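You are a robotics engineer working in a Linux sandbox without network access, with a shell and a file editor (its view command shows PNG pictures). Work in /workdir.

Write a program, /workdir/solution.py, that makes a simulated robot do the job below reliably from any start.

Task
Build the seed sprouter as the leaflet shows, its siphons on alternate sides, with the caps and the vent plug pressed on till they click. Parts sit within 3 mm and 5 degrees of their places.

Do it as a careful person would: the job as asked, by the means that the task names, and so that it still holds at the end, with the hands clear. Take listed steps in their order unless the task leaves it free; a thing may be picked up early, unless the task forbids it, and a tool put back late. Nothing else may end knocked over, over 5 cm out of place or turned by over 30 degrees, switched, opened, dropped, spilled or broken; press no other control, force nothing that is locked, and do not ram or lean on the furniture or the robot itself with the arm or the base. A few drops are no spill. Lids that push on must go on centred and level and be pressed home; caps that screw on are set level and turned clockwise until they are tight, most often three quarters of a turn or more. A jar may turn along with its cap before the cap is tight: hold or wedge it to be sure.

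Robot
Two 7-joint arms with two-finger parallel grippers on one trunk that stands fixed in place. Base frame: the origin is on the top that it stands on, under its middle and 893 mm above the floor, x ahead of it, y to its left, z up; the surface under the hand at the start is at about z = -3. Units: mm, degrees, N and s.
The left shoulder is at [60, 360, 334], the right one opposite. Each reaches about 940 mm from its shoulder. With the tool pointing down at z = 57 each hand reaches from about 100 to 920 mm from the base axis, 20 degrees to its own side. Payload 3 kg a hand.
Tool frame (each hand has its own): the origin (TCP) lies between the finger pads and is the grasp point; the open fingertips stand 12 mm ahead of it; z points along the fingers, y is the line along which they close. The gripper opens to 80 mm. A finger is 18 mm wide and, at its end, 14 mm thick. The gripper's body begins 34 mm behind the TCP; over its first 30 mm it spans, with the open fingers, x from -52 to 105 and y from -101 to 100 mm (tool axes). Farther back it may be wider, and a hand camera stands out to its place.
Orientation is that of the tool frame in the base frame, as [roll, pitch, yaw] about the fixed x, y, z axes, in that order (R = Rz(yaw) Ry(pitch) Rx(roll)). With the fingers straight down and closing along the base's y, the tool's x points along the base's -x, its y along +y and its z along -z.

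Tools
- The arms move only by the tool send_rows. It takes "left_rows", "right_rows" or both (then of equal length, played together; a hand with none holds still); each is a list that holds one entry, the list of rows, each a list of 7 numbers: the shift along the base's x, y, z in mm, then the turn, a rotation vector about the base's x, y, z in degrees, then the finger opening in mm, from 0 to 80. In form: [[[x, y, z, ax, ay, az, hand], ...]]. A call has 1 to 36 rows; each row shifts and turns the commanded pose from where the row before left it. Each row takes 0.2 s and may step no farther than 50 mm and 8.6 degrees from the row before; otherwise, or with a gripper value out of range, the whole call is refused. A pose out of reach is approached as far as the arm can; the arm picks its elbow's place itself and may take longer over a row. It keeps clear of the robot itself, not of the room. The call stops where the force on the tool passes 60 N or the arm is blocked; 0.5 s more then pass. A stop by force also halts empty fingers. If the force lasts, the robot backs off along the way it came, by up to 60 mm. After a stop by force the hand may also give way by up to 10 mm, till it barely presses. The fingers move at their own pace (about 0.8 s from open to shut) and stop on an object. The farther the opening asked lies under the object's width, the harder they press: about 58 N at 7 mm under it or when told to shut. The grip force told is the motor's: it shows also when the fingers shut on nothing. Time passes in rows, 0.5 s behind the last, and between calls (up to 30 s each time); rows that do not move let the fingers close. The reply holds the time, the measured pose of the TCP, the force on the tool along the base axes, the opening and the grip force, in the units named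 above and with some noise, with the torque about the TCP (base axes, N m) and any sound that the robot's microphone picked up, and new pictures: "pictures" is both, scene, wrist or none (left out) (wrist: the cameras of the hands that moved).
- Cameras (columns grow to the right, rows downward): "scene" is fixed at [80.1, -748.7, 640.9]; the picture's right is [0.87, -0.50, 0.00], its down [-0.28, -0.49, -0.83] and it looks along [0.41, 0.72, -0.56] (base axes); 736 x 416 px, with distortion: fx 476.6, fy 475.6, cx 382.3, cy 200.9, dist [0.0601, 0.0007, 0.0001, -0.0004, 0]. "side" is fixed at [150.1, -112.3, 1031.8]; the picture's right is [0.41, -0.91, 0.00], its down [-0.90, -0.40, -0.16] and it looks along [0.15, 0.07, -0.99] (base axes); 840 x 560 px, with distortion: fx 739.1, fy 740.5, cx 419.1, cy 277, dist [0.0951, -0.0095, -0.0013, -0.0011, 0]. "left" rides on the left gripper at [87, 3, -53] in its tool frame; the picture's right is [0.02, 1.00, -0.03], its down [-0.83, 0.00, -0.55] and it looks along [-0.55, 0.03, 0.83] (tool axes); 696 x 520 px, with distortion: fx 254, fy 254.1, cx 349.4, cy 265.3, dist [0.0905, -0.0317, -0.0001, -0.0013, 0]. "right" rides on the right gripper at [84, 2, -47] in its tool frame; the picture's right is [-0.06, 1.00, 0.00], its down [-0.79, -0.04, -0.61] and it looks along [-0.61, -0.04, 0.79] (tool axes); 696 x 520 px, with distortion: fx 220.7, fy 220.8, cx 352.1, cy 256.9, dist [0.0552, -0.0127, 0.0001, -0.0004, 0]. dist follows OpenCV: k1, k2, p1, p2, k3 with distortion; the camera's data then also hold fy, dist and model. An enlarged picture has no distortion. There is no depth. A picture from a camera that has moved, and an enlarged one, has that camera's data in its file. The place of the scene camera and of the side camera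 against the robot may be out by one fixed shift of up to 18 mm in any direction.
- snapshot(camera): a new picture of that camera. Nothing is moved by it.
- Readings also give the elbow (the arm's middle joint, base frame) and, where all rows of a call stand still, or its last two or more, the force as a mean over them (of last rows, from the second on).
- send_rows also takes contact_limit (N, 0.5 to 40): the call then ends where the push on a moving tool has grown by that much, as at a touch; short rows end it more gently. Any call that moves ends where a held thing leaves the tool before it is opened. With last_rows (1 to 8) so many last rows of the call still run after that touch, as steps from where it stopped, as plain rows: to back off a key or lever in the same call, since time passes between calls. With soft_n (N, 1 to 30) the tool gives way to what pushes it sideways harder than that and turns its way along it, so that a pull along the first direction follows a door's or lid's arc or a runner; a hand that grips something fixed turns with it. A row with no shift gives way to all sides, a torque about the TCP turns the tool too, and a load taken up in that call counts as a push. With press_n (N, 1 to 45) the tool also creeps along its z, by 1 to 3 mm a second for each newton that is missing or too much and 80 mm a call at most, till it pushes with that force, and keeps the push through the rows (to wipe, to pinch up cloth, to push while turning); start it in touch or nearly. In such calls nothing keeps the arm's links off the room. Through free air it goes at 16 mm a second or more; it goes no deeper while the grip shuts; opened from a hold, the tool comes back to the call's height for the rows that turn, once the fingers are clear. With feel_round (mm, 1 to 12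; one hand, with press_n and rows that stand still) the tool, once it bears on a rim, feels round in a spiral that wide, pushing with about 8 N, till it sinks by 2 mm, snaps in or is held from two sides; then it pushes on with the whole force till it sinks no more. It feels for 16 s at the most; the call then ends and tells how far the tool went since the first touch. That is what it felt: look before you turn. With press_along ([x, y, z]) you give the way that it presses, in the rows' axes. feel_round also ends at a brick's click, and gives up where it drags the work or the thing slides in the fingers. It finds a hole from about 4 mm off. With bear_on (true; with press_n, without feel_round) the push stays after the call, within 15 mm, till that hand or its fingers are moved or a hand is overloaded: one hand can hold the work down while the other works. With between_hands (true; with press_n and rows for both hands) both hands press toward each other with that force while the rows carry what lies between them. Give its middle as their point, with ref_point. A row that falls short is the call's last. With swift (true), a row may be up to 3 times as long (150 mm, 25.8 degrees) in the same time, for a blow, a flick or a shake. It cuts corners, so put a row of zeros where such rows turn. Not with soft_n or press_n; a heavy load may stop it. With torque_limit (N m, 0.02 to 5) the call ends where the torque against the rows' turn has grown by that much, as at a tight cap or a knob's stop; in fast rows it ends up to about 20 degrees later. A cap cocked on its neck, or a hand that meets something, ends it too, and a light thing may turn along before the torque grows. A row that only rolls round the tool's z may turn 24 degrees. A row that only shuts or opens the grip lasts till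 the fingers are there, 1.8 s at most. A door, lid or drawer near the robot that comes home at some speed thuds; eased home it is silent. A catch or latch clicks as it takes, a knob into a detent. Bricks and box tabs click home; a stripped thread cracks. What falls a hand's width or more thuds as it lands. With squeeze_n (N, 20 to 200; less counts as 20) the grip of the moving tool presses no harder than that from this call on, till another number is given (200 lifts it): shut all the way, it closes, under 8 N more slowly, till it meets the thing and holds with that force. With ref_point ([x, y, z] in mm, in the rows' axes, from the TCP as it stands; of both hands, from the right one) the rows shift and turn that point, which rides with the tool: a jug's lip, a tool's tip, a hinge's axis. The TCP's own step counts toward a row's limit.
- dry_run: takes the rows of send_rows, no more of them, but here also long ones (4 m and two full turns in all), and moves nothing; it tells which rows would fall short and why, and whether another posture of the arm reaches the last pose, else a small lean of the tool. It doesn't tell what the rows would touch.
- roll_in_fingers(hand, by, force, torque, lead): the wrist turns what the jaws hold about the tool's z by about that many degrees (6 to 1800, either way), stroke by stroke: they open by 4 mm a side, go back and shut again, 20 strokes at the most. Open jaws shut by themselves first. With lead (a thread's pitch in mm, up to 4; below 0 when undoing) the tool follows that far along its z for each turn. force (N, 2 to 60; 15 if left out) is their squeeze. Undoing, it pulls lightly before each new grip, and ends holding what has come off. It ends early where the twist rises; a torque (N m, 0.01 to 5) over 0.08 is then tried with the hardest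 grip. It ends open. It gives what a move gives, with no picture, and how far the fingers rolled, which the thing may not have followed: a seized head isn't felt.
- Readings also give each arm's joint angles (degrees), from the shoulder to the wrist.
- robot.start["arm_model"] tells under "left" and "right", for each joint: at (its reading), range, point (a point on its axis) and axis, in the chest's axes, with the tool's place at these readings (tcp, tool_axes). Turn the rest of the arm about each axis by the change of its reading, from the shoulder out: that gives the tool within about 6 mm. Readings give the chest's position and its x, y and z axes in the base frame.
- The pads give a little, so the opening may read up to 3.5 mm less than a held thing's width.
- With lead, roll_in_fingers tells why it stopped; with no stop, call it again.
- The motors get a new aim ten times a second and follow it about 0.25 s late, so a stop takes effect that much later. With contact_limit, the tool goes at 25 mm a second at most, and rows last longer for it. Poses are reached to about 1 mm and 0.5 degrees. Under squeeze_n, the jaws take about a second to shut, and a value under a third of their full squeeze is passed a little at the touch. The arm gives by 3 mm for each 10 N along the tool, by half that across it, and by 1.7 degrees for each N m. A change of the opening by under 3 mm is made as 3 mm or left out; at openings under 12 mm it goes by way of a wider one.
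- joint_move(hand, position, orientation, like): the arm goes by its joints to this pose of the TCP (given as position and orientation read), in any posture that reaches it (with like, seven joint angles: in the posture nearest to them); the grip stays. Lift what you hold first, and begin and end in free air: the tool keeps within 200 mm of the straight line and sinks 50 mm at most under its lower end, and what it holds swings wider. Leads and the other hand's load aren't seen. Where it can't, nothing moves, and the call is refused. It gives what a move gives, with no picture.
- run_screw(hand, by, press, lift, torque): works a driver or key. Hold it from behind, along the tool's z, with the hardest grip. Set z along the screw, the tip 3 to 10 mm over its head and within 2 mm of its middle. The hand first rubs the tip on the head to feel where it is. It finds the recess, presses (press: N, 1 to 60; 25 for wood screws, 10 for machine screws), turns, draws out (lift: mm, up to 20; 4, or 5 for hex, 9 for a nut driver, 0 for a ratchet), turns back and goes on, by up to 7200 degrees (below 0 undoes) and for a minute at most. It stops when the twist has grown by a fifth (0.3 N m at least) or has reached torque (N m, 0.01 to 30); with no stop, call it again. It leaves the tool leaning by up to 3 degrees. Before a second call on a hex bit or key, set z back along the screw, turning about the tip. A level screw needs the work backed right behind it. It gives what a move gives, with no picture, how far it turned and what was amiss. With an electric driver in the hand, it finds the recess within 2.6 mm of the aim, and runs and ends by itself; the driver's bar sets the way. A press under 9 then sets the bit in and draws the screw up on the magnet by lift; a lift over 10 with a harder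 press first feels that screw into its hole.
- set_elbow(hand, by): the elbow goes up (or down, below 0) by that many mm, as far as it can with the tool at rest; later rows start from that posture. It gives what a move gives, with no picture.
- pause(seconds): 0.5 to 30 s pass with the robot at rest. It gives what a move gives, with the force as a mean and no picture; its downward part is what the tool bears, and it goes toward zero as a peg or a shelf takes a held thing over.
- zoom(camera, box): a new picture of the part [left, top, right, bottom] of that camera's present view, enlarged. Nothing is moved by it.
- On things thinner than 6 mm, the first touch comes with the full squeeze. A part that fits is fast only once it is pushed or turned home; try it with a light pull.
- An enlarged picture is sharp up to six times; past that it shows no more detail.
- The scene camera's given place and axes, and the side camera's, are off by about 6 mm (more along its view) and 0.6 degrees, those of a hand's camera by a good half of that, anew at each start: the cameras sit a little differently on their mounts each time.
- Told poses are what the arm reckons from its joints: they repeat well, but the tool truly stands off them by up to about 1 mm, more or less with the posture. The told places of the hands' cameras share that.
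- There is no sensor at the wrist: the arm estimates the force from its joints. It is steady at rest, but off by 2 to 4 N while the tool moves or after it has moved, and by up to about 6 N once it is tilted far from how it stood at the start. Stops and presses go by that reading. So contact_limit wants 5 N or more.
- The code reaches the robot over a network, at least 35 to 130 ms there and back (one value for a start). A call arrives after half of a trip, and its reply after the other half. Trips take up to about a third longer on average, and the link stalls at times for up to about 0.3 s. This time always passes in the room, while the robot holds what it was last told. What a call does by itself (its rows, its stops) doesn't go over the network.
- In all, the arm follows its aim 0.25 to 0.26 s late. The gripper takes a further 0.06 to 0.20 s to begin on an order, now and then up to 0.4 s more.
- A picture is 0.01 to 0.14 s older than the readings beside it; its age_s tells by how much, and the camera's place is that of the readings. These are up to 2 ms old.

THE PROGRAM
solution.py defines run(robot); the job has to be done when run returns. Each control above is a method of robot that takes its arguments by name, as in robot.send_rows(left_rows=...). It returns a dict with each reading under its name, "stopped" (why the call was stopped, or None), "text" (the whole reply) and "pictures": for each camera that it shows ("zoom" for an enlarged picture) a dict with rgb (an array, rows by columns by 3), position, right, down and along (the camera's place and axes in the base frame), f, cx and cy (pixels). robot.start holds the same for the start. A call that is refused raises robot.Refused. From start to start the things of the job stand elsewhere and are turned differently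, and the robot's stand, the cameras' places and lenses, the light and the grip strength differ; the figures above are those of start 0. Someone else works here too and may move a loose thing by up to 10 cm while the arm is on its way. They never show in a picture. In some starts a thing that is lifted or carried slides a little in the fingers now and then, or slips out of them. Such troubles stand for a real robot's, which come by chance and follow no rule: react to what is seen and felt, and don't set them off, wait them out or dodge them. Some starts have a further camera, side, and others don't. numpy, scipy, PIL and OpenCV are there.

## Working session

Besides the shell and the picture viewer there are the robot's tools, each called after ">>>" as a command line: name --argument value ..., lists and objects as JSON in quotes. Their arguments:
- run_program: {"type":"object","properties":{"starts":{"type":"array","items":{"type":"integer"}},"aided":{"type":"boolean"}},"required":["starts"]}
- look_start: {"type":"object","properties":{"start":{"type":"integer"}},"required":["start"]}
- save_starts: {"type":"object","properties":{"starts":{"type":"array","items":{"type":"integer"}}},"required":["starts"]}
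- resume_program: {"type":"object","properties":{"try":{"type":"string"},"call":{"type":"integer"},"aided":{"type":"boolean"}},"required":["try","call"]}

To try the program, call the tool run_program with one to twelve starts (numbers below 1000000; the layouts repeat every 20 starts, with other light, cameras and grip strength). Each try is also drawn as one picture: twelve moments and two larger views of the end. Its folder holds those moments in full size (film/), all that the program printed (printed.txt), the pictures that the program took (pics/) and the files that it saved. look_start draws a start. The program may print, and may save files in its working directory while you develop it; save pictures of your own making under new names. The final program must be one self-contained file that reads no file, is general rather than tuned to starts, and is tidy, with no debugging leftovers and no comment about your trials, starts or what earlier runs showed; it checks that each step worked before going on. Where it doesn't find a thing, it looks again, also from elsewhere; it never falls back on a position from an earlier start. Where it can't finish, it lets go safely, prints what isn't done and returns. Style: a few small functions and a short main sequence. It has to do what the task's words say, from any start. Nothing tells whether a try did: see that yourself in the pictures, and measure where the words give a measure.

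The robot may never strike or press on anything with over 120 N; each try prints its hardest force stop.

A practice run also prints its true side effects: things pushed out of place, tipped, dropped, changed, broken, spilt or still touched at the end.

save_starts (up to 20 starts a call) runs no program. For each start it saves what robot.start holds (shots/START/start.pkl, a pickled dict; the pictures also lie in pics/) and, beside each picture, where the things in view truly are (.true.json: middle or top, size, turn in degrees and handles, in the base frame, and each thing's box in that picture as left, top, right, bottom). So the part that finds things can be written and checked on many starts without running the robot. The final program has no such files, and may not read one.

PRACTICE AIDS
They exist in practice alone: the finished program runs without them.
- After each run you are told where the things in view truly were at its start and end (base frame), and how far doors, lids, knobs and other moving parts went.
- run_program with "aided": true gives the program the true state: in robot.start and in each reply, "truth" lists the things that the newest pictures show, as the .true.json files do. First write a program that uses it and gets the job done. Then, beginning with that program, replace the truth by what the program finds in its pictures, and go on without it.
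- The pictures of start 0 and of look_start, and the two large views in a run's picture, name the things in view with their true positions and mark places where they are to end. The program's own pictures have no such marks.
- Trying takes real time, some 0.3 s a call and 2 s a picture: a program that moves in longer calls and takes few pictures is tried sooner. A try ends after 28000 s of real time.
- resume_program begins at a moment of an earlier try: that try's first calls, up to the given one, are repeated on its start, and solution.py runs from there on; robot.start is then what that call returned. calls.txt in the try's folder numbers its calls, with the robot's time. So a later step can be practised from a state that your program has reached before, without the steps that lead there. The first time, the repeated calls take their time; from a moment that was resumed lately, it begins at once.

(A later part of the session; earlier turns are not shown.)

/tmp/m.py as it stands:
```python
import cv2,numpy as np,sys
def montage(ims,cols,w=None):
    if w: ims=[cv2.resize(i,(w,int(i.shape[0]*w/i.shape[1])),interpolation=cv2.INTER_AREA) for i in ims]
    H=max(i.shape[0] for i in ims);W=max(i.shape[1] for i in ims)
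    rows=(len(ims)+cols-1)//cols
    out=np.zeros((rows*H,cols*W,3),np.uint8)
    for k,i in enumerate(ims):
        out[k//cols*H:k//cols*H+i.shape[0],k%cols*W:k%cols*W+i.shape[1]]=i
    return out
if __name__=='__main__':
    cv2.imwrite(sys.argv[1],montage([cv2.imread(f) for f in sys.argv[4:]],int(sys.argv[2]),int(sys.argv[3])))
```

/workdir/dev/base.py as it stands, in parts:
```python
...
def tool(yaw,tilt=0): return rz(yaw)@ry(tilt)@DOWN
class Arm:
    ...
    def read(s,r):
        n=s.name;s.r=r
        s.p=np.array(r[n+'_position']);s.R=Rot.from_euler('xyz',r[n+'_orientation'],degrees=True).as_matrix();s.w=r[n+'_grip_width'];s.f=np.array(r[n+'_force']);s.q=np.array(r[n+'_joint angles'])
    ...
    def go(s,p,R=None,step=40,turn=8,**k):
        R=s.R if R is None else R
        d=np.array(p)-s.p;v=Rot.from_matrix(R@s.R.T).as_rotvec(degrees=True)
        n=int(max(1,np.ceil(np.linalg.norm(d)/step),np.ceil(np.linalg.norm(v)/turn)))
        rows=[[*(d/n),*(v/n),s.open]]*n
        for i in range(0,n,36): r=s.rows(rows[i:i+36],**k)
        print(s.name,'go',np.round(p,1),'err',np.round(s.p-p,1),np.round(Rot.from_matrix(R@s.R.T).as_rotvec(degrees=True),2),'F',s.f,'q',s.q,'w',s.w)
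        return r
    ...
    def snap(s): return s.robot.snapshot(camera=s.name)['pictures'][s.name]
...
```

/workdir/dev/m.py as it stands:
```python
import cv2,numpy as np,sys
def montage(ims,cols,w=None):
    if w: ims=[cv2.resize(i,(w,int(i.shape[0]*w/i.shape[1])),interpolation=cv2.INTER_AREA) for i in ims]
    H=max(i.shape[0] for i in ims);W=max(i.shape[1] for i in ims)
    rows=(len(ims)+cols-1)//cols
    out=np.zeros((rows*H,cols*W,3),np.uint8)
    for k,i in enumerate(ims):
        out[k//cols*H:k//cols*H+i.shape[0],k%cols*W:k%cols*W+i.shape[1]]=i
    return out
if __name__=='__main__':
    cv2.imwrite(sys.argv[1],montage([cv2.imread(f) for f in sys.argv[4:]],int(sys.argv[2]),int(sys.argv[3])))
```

View /tmp/z.png

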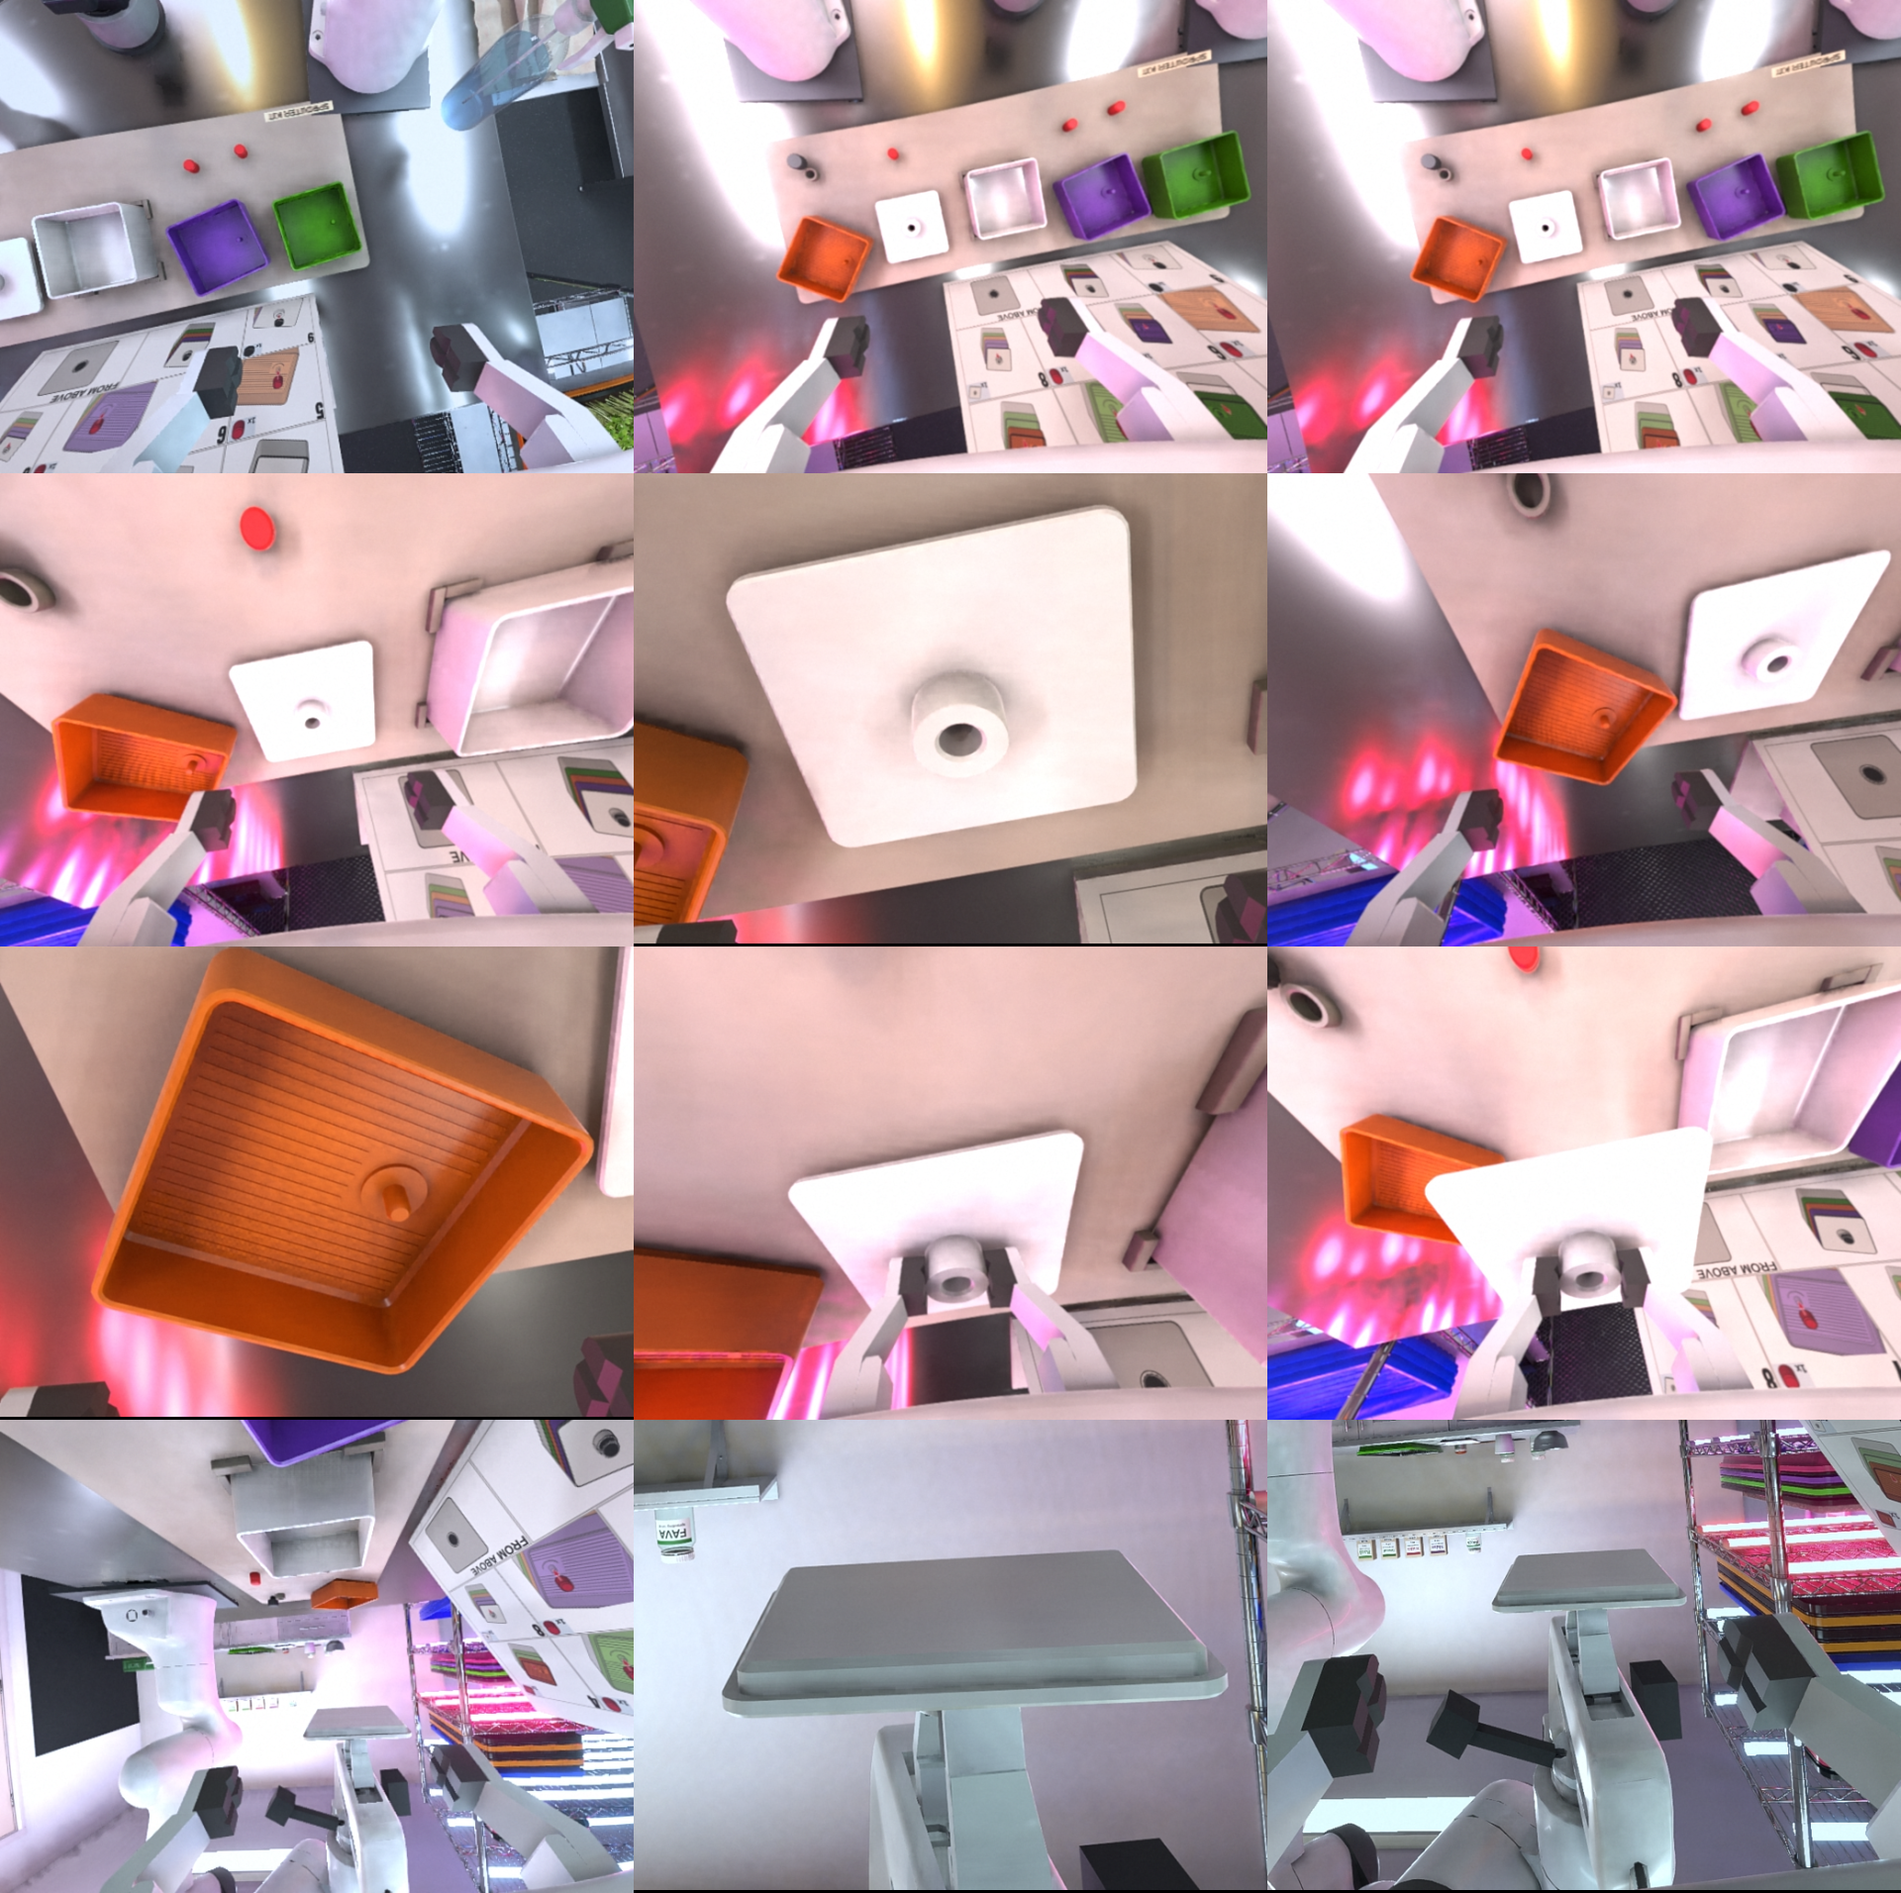

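```bash
cd /workdir; P=runs/005_start13/pics; python3 dev/m.py /tmp/z.png 3 600 $P/040*.png $P/042*.png $P/046*.png $P/050*.png $P/051*.png $P/052*.png; cat $P/051_zoom.json; cat $P/050_left.json
```

```text
{"position": [335.4, 189.5, 151.2], "right": [0.9952, 0.0356, 0.0909], "down": [-0.0908, -0.0009, 0.9958], "along": [0.0355, -0.9994, 0.0024], "f": 1281.4, "cx": 187.9, "cy": -108.8, "age_s": 0.027}{"position": [335.5, 189.4, 151.2], "right": [0.9952, 0.0348, 0.0914], "down": [-0.0914, -0.0005, 0.9958], "along": [0.0346, -0.9994, 0.0027], "f": 269.1, "cx": 350.6, "cy": 260.8, "fy": 268.3, "dist": [0.1, -0.0395, 0.0007, 0.0002, 0], "model": "radial", "age_s": 0.017}
```

View /tmp/z.png

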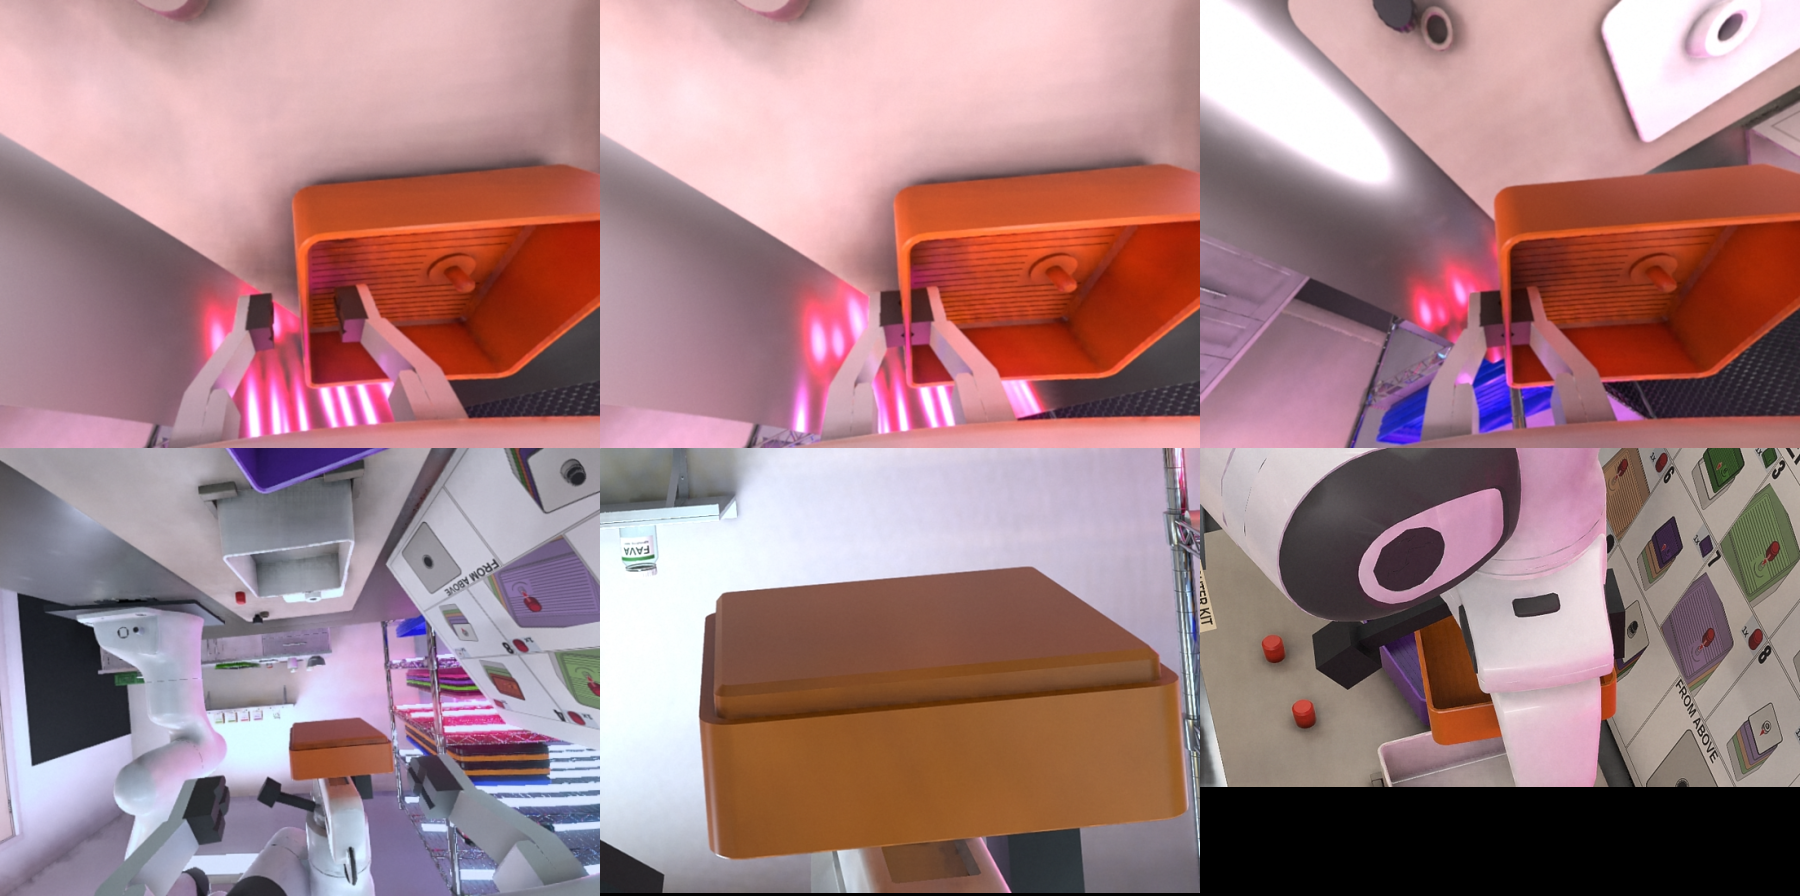

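View /workdir/runs/005_start13/film.png

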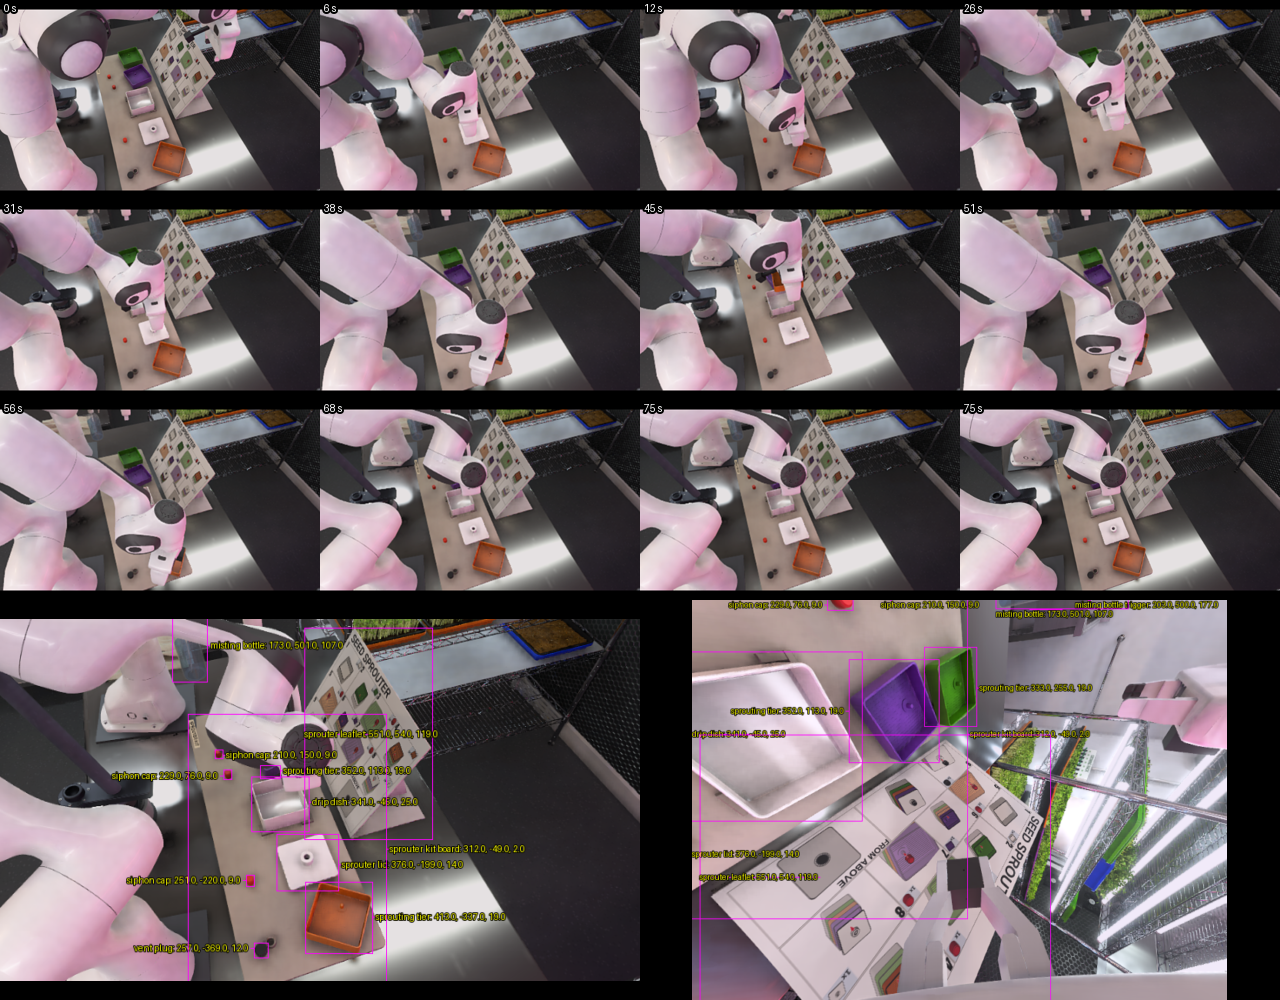

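```bash
cd /workdir; cat dev/base.py - > solution.py <<'E'
import time
def run(robot):
    L=Arm(robot,'left');R=Arm(robot,'right')
    for A in (L,R): A.go([*A.p[:2],400])
    r=robot.joint_move(hand='right',position=[420,-480,520],orientation=[180,0,160],like=[-20,-30,0,130,0,80,0]);R.read(r);print(R.p,R.q,r['clock'])
    L.go([400,0,300],tool(0))
    L.go([341,-45,120],tool(0))
    for i in range(2): L.rows([[0]*6+[80]]*2); print('zero',L.p,L.f)
    r=robot.pause(seconds=2);L.read(r);print('pause',L.p)
    for d in ([.5,0,0],[.5,0,0],[-.5,0,0],[-.5,0,0],[0,.5,0],[0,.5,0],[0,-.5,0],[0,-.5,0],[0,0,-.5],[0,0,-.5],[0,0,-10],[0,0,-10],[0,0,21]):
        p=L.p;L.rows([[*d,0,0,0,80]]);print(d,np.round(L.p-p,1),L.p,L.f)
    for i in range(3): L.go([341,-45,120],tool(0))
    L.go([330,-200,250],tool(-60))
    t=time.time()
    for P in ([176,-390,20],[252,-411,20]):
      for tilt in (-25,-12,0,15,30,42):
        o=''
        for yaw in range(-270,31,20):
            T=tool(yaw,tilt);h=np.array(P)+[0,0,60]
            v=Rot.from_matrix(T@tool(yaw).T).as_rotvec(degrees=True)
            rows=[[0,0,0,0,0,(yaw+60)/2,40]]*2+[[0,0,0,*v,40],[*(h-L.p),0,0,0,40],[0,0,-60,0,0,0,40]]
            x=robot.dry_run(left_rows=[[[float(a) for a in b] for b in rows]])['text']
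            o+=f' {yaw}:'+('OK' if 'every row' in x else ('b' if 'body' in x else 'o' if 'other' in x else 'x')+('' if 'no clear' in x else '+'))
            if yaw in(-190,-10) and tilt==0: print(x)
        print(P,tilt,o)
    print(time.time()-t)
E
```

```text
(no output)
```

>>> run_program --starts '[6]'

```text
start 6: the program ran to its end; ended at 45 s after 217 calls; force stops 0; side effects: none; picture: runs/006_start6/film.png
truly, at the start (base frame, mm): sprouting tier middle [338.0, -268.0, 18.0], turned 89.0 degrees; sprouting tier middle [376.0, 186.0, 18.0], turned -16.0 degrees; sprouting tier middle [358.0, 27.0, 18.0], turned 78.0 degrees; sprouter lid middle [320.0, -415.0, 13.0], turned -141.0 degrees; siphon cap middle [237.0, 101.0, 9.0], turned 0.0 degrees; siphon cap middle [233.0, 19.0, 9.0], turned 23.0 degrees; siphon cap middle [207.0, -283.0, 9.0], turned -96.0 degrees; vent plug middle [176.0, -390.0, 11.0], turned 115.0 degrees; sprouter leaflet middle [552.0, -138.0, 123.0], turned -96.0 degrees; drip dish middle [324.0, -116.0, 24.0], turned -95.0 degrees; sprouter kit board middle [295.0, -114.0, 1.0], turned -95.0 degrees
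truly, at the end (base frame, mm): sprouting tier middle [338.0, -268.0, 18.0], turned 89.0 degrees; sprouting tier middle [376.0, 186.0, 18.0], turned -16.0 degrees; sprouting tier middle [358.0, 27.0, 18.0], turned 78.0 degrees; sprouter lid middle [320.0, -415.0, 13.0], turned -141.0 degrees; siphon cap middle [237.0, 101.0, 9.0], turned 0.0 degrees; siphon cap middle [233.0, 19.0, 9.0], turned 23.0 degrees; siphon cap middle [207.0, -283.0, 9.0], turned -96.0 degrees; vent plug middle [176.0, -390.0, 11.0], turned 115.0 degrees; drip dish middle [324.0, -116.0, 24.0], turned -95.0 degrees; sprouter kit board middle [295.0, -114.0, 1.0], turned -95.0 degrees; sprouter leaflet middle [552.0, -138.0, 123.0], turned -96.0 degrees
-0.4  1.1] q [ 40.1  13.   14.3 138.8  -6.7  28.7  59.9] w 80.1
left go [341 -45 120] err [-0.5 -0.4 -0.3] [-0.   0.1  0. ] F [-0.3 -0.5  1.2] q [ 40.2  13.   14.3 138.9  -6.7  28.7  60.1] w 80.1
left go [ 330 -200  250] err [-0.2  0.4  0.5] [-0.14  0.04  0.3 ] F [0.  0.8 0. ] q [ 40.6  18.9  25.7 107.8 -10.   55.6  10.5] w 80.1
[176, -390, 20] -25  -270:o -250:o -230:x -210:o -190:b -170:b -150:b -130:b -110:b -90:b -70:o -50:o -30:o -10:o 10:o 30:o
[176, -390, 20] -12  -270:o -250:o -230:o -210:o -190:o -170:o -150:o -130:b -110:b -90:o -70:o -50:o -30:o -10:o 10:o 30:o
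left hand would fall short: row 4, 5 (row 4: the arm would meet the other arm; short by 112.0 mm and 0.0 degrees; no clear posture reaches the last pose from here)
left hand would fall short: row 4, 5 (row 4: the arm would meet the other arm; short by 112.0 mm and 0.0 degrees; no clear posture reaches the last pose from here)
[176, -390, 20] 0  -270:o -250:o -230:o -210:o -190:o -170:o -150:o -130:o -110:o -90:o -70:o -50:o -30:o -10:o 10:o 30:o
[176, -390, 20] 15  -270:o -250:o -230:o -210:o -190:o -170:o -150:o -130:o -110:o -90:o -70:o -50:o -30:o -10:o 10:o 30:o
[176, -390, 20] 30  -270:b -250:o -230:o -210:o -190:o -170:o -150:o -130:o -110:o -90:o -70:o -50:x -30:x -10:o 10:o 30:b
[176, -390, 20] 42  -270:b -250:o -230:o -210:o -190:o -170:o -150:o -130:o -110:o -90:x -70:x -50:x -30:x -10:x 10:b 30:b
[252, -411, 20] -25  -270:x -250:x -230:x -210:x -190:x -170:x -150:OK -130:OK -110:b+ -90:b -70:b -50:OK -30:o -10:o 10:o 30:o
[252, -411, 20] -12  -270:o -250:o -230:x -210:x -190:x -170:OK -150:OK -130:OK -110:b -90:b -70:OK -50:OK -30:o -10:o 10:o 30:o
left hand would fall short: row 4 (row 4: the arm would meet the other arm; short by 35.0 mm and 0.0 degrees; another posture of the arm reaches the last pose)
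left hand would fall short: row 4, 5 (row 4: the arm would meet the other arm; short by 35.0 mm and 0.0 degrees; no clear posture reaches the last pose from here)
[252, -411, 20] 0  -270:o -250:o+ -230:o+ -210:o+ -190:o+ -170:o+ -150:o+ -130:o -110:o -90:o -70:o+ -50:o -30:o -10:o 10:o 30:o
[252, -411, 20] 15  -270:b -250:b -230:OK -210:o -190:o -170:o -150:o -130:o -110:o -90:o -70:o -50:x -30:x -10:x 10:OK 30:OK
[252, -411, 20] 30  -270:b -250:b -230:o -210:o -190:o -170:o -150:o -130:o -110:o -90:o -70:x -50:x -30:x -10:x 10:x 30:OK
[252, -411, 20] 42  -270:b -250:b -230:o -210:o -190:o -170:o -150:o -130:o -110:o -90:x -70:x -50:x -30:x -10:x 10:x 30:OK
60.807088136672974
```

```bash
cd /workdir; head -28 $(ls -d runs/* | tail -1)/printed.txt | cut -c1-200
```

```text
left go [546.8  -1.7 400. ] err [-0.6  0.1  0.7] [-0.   0.1  0. ] F [0.4 0.4 0.4] q [31.5  8.1  5.5 98.2 -0.8 73.8 37.2] w 80.1
right go [ 488.  -482.1  400. ] err [-0.8  0.4  0.3] [0.  0.1 0. ] F [ 0.6 -0.8  0. ] q [-1.600e+01 -2.050e+01  1.000e-01  1.302e+02  0.000e+00  7.020e+01
 -1.590e+01] w 80.1
[ 420.1 -480.4  520. ] [-19.8 -31.4   0.9 121.8   0.6  89.2   0.9] 3.8
left go [400   0 300] err [ 0.6 -0.1 -0.3] [ 0.1  0.2 -0.1] F [-0.2  0.6  0.4] q [ 35.7  -6.9  10.7 131.5   1.5  55.1  45.6] w 80.1
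left go [341 -45 120] err [ 0.  -0.2  0.3] [-0.   0.1 -0. ] F [ 0.2  1.  -0.1] q [ 40.3  12.8  14.3 138.9  -6.6  28.8  60.1] w 80.1
zero [341.  -45.2 120.3] [-0.2  0.1  0.3]
zero [341.  -45.2 120.3] [-0.2  0.1  0.2]
pause [341.  -45.2 120.3]
[0.5, 0, 0] [ 0.9 -0.1  0. ] [341.9 -45.3 120.3] [ 1.9  1.3 -0.6]
[0.5, 0, 0] [0. 0. 0.] [341.9 -45.3 120.3] [ 1.8  1.3 -0.6]
[-0.5, 0, 0] [ 0.  -0.1  0. ] [341.9 -45.4 120.3] [ 1.8  1.2 -0.6]
[-0.5, 0, 0] [-0.9  0.2  0. ] [341.  -45.2 120.3] [ 1.3 -0.2 -1.4]
[0, 0.5, 0] [0.1 0.8 0.1] [341.1 -44.4 120.4] [ 0.6 -0.6 -1. ]
[0, 0.5, 0] [0.  0.1 0. ] [341.1 -44.3 120.4] [ 0.5 -0.6 -1. ]
[0, -0.5, 0] [0. 0. 0.] [341.1 -44.3 120.4] [ 0.6 -0.7 -1.1]
[0, -0.5, 0] [-0.1 -0.8  0. ] [341.  -45.1 120.4] [ 0.5  0.1 -0.3]
[0, 0, -0.5] [0.1 0.  0. ] [341.1 -45.1 120.4] [ 0.5  0.1 -0.2]
[0, 0, -0.5] [-0.2 -0.2 -1. ] [340.9 -45.3 119.4] [-1.1  0.  -0.2]
[0, 0, -10] [ 0.1  0.  -9.7] [341.  -45.3 109.7] [-0.8 -0.5  0.4]
[0, 0, -10] [  0.4   0.2 -11. ] [341.4 -45.1  98.7] [-0.5  0.3  1.2]
[0, 0, 21] [-0.6 -0.1 20.9] [340.8 -45.2 119.6] [-0.8  0.1 -1. ]
left go [341 -45 120] err [-0.3 -0.3  0.8] [-0.   0.1  0. ] F [-0.4  0.6  0.2] q [ 40.2  12.8  14.4 138.9  -6.7  28.8  60.1] w 80.1
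left go [341 -45 120] err [ 1.2  0.5 -0.3] [-0.  0.  0.] F [ 0.5 -0.4  1.1] q [ 40.1  13.   14.3 138.8  -6.7  28.7  59.9] w 80.1
left go [341 -45 120] err [-0.5 -0.4 -0.3] [-0.   0.1  0. ] F [-0.3 -0.5  1.2] q [ 40.2  13.   14.3 138.9  -6.7  28.7  60.1] w 80.1
left go [ 330 -200  250] err [-0.2  0.4  0.5] [-0.14  0.04  0.3 ] F [0.  0.8 0. ] q [ 40.6  18.9  25.7 107.8 -10.   55.6  10.5] w 80.1
[176, -390, 20] -25  -270:o -250:o -230:x -210:o -190:b -170:b -150:b -130:b -110:b -90:b -70:o -50:o -30:o -10:o 10:o 30:o
[176, -390, 20] -12  -270:o -250:o -230:o -210:o -190:o -170:o -150:o -130:b -110:b -90:o -70:o -50:o -30:o -10:o 10:o 30:o
```

```bash
cd /workdir; cat dev/base.py - > solution.py <<'E'
import time
def run(robot):
    L=Arm(robot,'left');R=Arm(robot,'right')
    for A in (L,R): A.go([*A.p[:2],400])
    L.go([450,300,400])
    R.go([400,-450,150],tool(-15))
    for rad in (120,150,190,230):
      P=np.array([60+rad*np.cos(np.radians(-15)),-360+rad*np.sin(np.radians(-15)),20])
      for tilt in (-45,-30,-15,0,15,30,45):
        o=''
        for yaw in range(-180,180,30):
            T=tool(yaw-15,tilt)
            v=Rot.from_matrix(T@R.R.T).as_rotvec(degrees=True)
            rows=[[*(P-R.p),*v,40]]
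            x=robot.dry_run(right_rows=[[[float(a) for a in b] for b in rows]])['text']
            o+=f' {yaw}:'+('OK' if 'every row' in x else ('..' if 'no clear' in x else '++'))
        print(rad,'%3d'%tilt,o)
E
```

```text
(no output)
```

>>> run_program --starts '[6]'

```text
start 6: the program ran to its end; ended at 40 s after 340 calls; force stops 0; side effects: none; picture: runs/007_start6/film.png
truly, at the start (base frame, mm): sprouting tier middle [338.0, -268.0, 18.0], turned 89.0 degrees; sprouting tier middle [376.0, 186.0, 18.0], turned -16.0 degrees; sprouting tier middle [358.0, 27.0, 18.0], turned 78.0 degrees; sprouter lid middle [320.0, -415.0, 13.0], turned -141.0 degrees; siphon cap middle [237.0, 101.0, 9.0], turned 0.0 degrees; siphon cap middle [233.0, 19.0, 9.0], turned 23.0 degrees; siphon cap middle [207.0, -283.0, 9.0], turned -96.0 degrees; vent plug middle [176.0, -390.0, 11.0], turned 115.0 degrees; sprouter leaflet middle [552.0, -138.0, 123.0], turned -96.0 degrees; drip dish middle [324.0, -116.0, 24.0], turned -95.0 degrees; sprouter kit board middle [295.0, -114.0, 1.0], turned -95.0 degrees
truly, at the end (base frame, mm): sprouting tier middle [338.0, -268.0, 18.0], turned 89.0 degrees; sprouting tier middle [376.0, 186.0, 18.0], turned -16.0 degrees; sprouting tier middle [358.0, 27.0, 18.0], turned 78.0 degrees; sprouter lid middle [320.0, -415.0, 13.0], turned -141.0 degrees; siphon cap middle [237.0, 101.0, 9.0], turned 0.0 degrees; siphon cap middle [233.0, 19.0, 9.0], turned 23.0 degrees; siphon cap middle [207.0, -283.0, 9.0], turned -96.0 degrees; vent plug middle [176.0, -390.0, 11.0], turned 115.0 degrees; sprouter leaflet middle [552.0, -138.0, 123.0], turned -96.0 degrees; drip dish middle [324.0,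 -116.0, 24.0], turned -95.0 degrees; sprouter kit board middle [295.0, -114.0, 1.0], turned -95.0 degrees; misting bottle middle [272.0, 454.0, 106.0], turned 165.0 degrees
30:.. 0:.. 30:.. 60:.. 90:.. 120:.. 150:OK
120 -30  -180:.. -150:.. -120:.. -90:.. -60:.. -30:.. 0:.. 30:.. 60:.. 90:.. 120:.. 150:..
120 -15  -180:.. -150:.. -120:.. -90:.. -60:.. -30:.. 0:.. 30:.. 60:.. 90:.. 120:.. 150:..
120   0  -180:.. -150:.. -120:.. -90:.. -60:.. -30:.. 0:.. 30:.. 60:.. 90:.. 120:.. 150:..
120  15  -180:.. -150:.. -120:.. -90:.. -60:.. -30:.. 0:.. 30:.. 60:.. 90:.. 120:.. 150:..
120  30  -180:.. -150:.. -120:.. -90:.. -60:.. -30:.. 0:.. 30:.. 60:.. 90:.. 120:.. 150:..
120  45  -180:.. -150:.. -120:.. -90:.. -60:.. -30:.. 0:.. 30:.. 60:.. 90:.. 120:.. 150:..
150 -45  -180:++ -150:OK -120:.. -90:.. -60:.. -30:.. 0:.. 30:.. 60:.. 90:.. 120:OK 150:OK
150 -30  -180:++ -150:OK -120:.. -90:.. -60:.. -30:.. 0:.. 30:.. 60:.. 90:.. 120:.. 150:OK
150 -15  -180:++ -150:++ -120:.. -90:.. -60:.. -30:.. 0:.. 30:.. 60:.. 90:.. 120:.. 150:++
150   0  -180:.. -150:.. -120:.. -90:.. -60:.. -30:.. 0:.. 30:.. 60:.. 90:.. 120:.. 150:..
150  15  -180:.. -150:.. -120:.. -90:.. -60:.. -30:.. 0:.. 30:.. 60:.. 90:.. 120:.. 150:..
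150  30  -180:.. -150:.. -120:.. -90:.. -60:.. -30:.. 0:.. 30:.. 60:.. 90:.. 120:.. 150:..
150  45  -180:.. -150:.. -120:.. -90:.. -60:OK -30:OK 0:OK 30:OK 60:.. 90:.. 120:.. 150:..
190 -45  -180:++ -150:OK -120:OK -90:.. -60:.. -30:.. 0:.. 30:.. 60:.. 90:.. 120:OK 150:OK
190 -30  -180:++ -150:OK -120:OK -90:.. -60:.. -30:.. 0:.. 30:.. 60:.. 90:.. 120:OK 150:OK
190 -15  -180:++ -150:OK -120:OK -90:.. -60:.. -30:.. 0:.. 30:.. 60:.. 90:.. 120:OK 150:OK
190   0  -180:OK -150:OK -120:.. -90:.. -60:OK -30:.. 0:.. 30:OK 60:OK 90:.. 120:OK 150:++
190  15  -180:++ -150:OK -120:.. -90:.. -60:OK -30:OK 0:OK 30:OK 60:OK 90:.. 120:.. 150:++
190  30  -180:.. -150:.. -120:.. -90:.. -60:OK -30:OK 0:OK 30:OK 60:OK 90:.. 120:.. 150:..
190  45  -180:.. -150:.. -120:.. -90:.. -60:OK -30:OK 0:OK 30:OK 60:OK 90:.. 120:.. 150:..
230 -45  -180:++ -150:OK -120:OK -90:OK -60:OK -30:.. 0:.. 30:.. 60:OK 90:OK 120:OK 150:OK
230 -30  -180:++ -150:OK -120:OK -90:OK -60:OK -30:OK 0:.. 30:OK 60:OK 90:OK 120:OK 150:OK
230 -15  -180:++ -150:OK -120:OK -90:OK -60:OK -30:OK 0:OK 30:OK 60:OK 90:OK 120:OK 150:OK
230   0  -180:OK -150:OK -120:OK -90:OK -60:OK -30:OK 0:OK 30:OK 60:OK 90:OK 120:OK 150:OK
230  15  -180:OK -150:OK -120:OK -90:OK -60:OK -30:OK 0:OK 30:OK 60:OK 90:OK 120:OK 150:OK
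230  30  -180:.. -150:OK -120:OK -90:OK -60:OK -30:OK 0:OK 30:OK 60:OK 90:OK 120:OK 150:OK
230  45  -180:.. -150:.. -120:OK -90:OK -60:OK -30:OK 0:OK 30:OK 60:OK 90:OK 120:OK 150:..
```

```bash
cd /workdir; head -14 $(ls -d runs/* | tail -1)/printed.txt | cut -c1-200 | tail -9
```

```text
120 -45  -180:++ -150:++ -120:.. -90:.. -60:.. -30:.. 0:.. 30:.. 60:.. 90:.. 120:.. 150:OK
120 -30  -180:.. -150:.. -120:.. -90:.. -60:.. -30:.. 0:.. 30:.. 60:.. 90:.. 120:.. 150:..
120 -15  -180:.. -150:.. -120:.. -90:.. -60:.. -30:.. 0:.. 30:.. 60:.. 90:.. 120:.. 150:..
120   0  -180:.. -150:.. -120:.. -90:.. -60:.. -30:.. 0:.. 30:.. 60:.. 90:.. 120:.. 150:..
120  15  -180:.. -150:.. -120:.. -90:.. -60:.. -30:.. 0:.. 30:.. 60:.. 90:.. 120:.. 150:..
120  30  -180:.. -150:.. -120:.. -90:.. -60:.. -30:.. 0:.. 30:.. 60:.. 90:.. 120:.. 150:..
120  45  -180:.. -150:.. -120:.. -90:.. -60:.. -30:.. 0:.. 30:.. 60:.. 90:.. 120:.. 150:..
150 -45  -180:++ -150:OK -120:.. -90:.. -60:.. -30:.. 0:.. 30:.. 60:.. 90:.. 120:OK 150:OK
150 -30  -180:++ -150:OK -120:.. -90:.. -60:.. -30:.. 0:.. 30:.. 60:.. 90:.. 120:.. 150:OK
```

```bash
cd /workdir; cat > /tmp/b.py <<'E'
import cv2,json,numpy as np
P='runs/005_start13/pics/029_zoom'
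c=json.load(open(P+'.json'));im=cv2.imread(P+'.png')
print(im.shape)
# rectify on plane y=-100 (tool x-z plane); tool x = -base x
xs=np.arange(-90,130,.25);zs=np.arange(20,-200,-.25)
outs=[]
for y in (-100,-80):
    X,Z=np.meshgrid(xs,zs);W=np.stack([375-X,y+0*X,250-Z],-1)-c['position']
    u=W@c['right']/(W@c['along'])*c['f']+c['cx'];v=W@c['down']/(W@c['along'])*c['f']+c['cy']
    o=cv2.remap(im,u.astype('f4'),v.astype('f4'),1)
    for x in range(-80,130,20): cv2.line(o,(int((x+90)*4),0),(int((x+90)*4),900),(0,255,255),1);cv2.putText(o,str(x),(int((x+90)*4),12),0,.4,(0,0,255))
    for z in range(0,-200,-20): cv2.line(o,(0,int((20-z)*4)),(900,int((20-z)*4)),(0,255,255),1);cv2.putText(o,str(z),(0,int((20-z)*4)),0,.4,(0,0,255))
    outs.append(o)
cv2.imwrite('/tmp/z.png',outs[0])
E
python3 /tmp/b.py
```

```text
(517, 696, 3)
```

View /tmp/z.png

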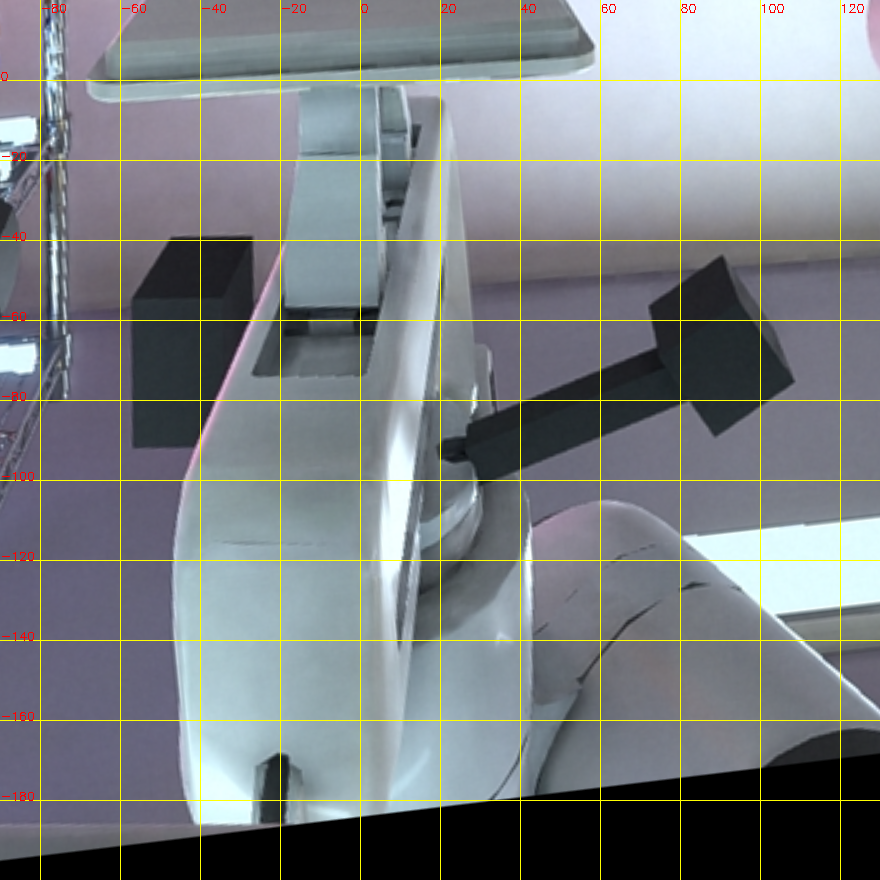

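```bash
cd /workdir; cat dev/base.py - > solution.py <<'E'
def run(robot):
    L=Arm(robot,'left');R=Arm(robot,'right')
    for A in (L,R): A.go([*A.p[:2],400])
    for A,s in ((L,1),(R,-1)): A.go([450,s*450,400])
    for A,s in ((L,1),(R,-1)):
        for p,yaw,tilt in (((420,200,340),0,33),((400,60,300),0,-10),((430,-20,300),45,10),((430,170,300),-70,10),((420,50,330),-170,45),((400,-100,330),-90,33)):
            A.go([p[0],s*p[1],p[2]],tool(s*yaw,tilt));A.rows([[0]*6+[80]]);A.snap()
        A.go([450,s*450,400],tool(0))
E
```

```text
(no output)
```

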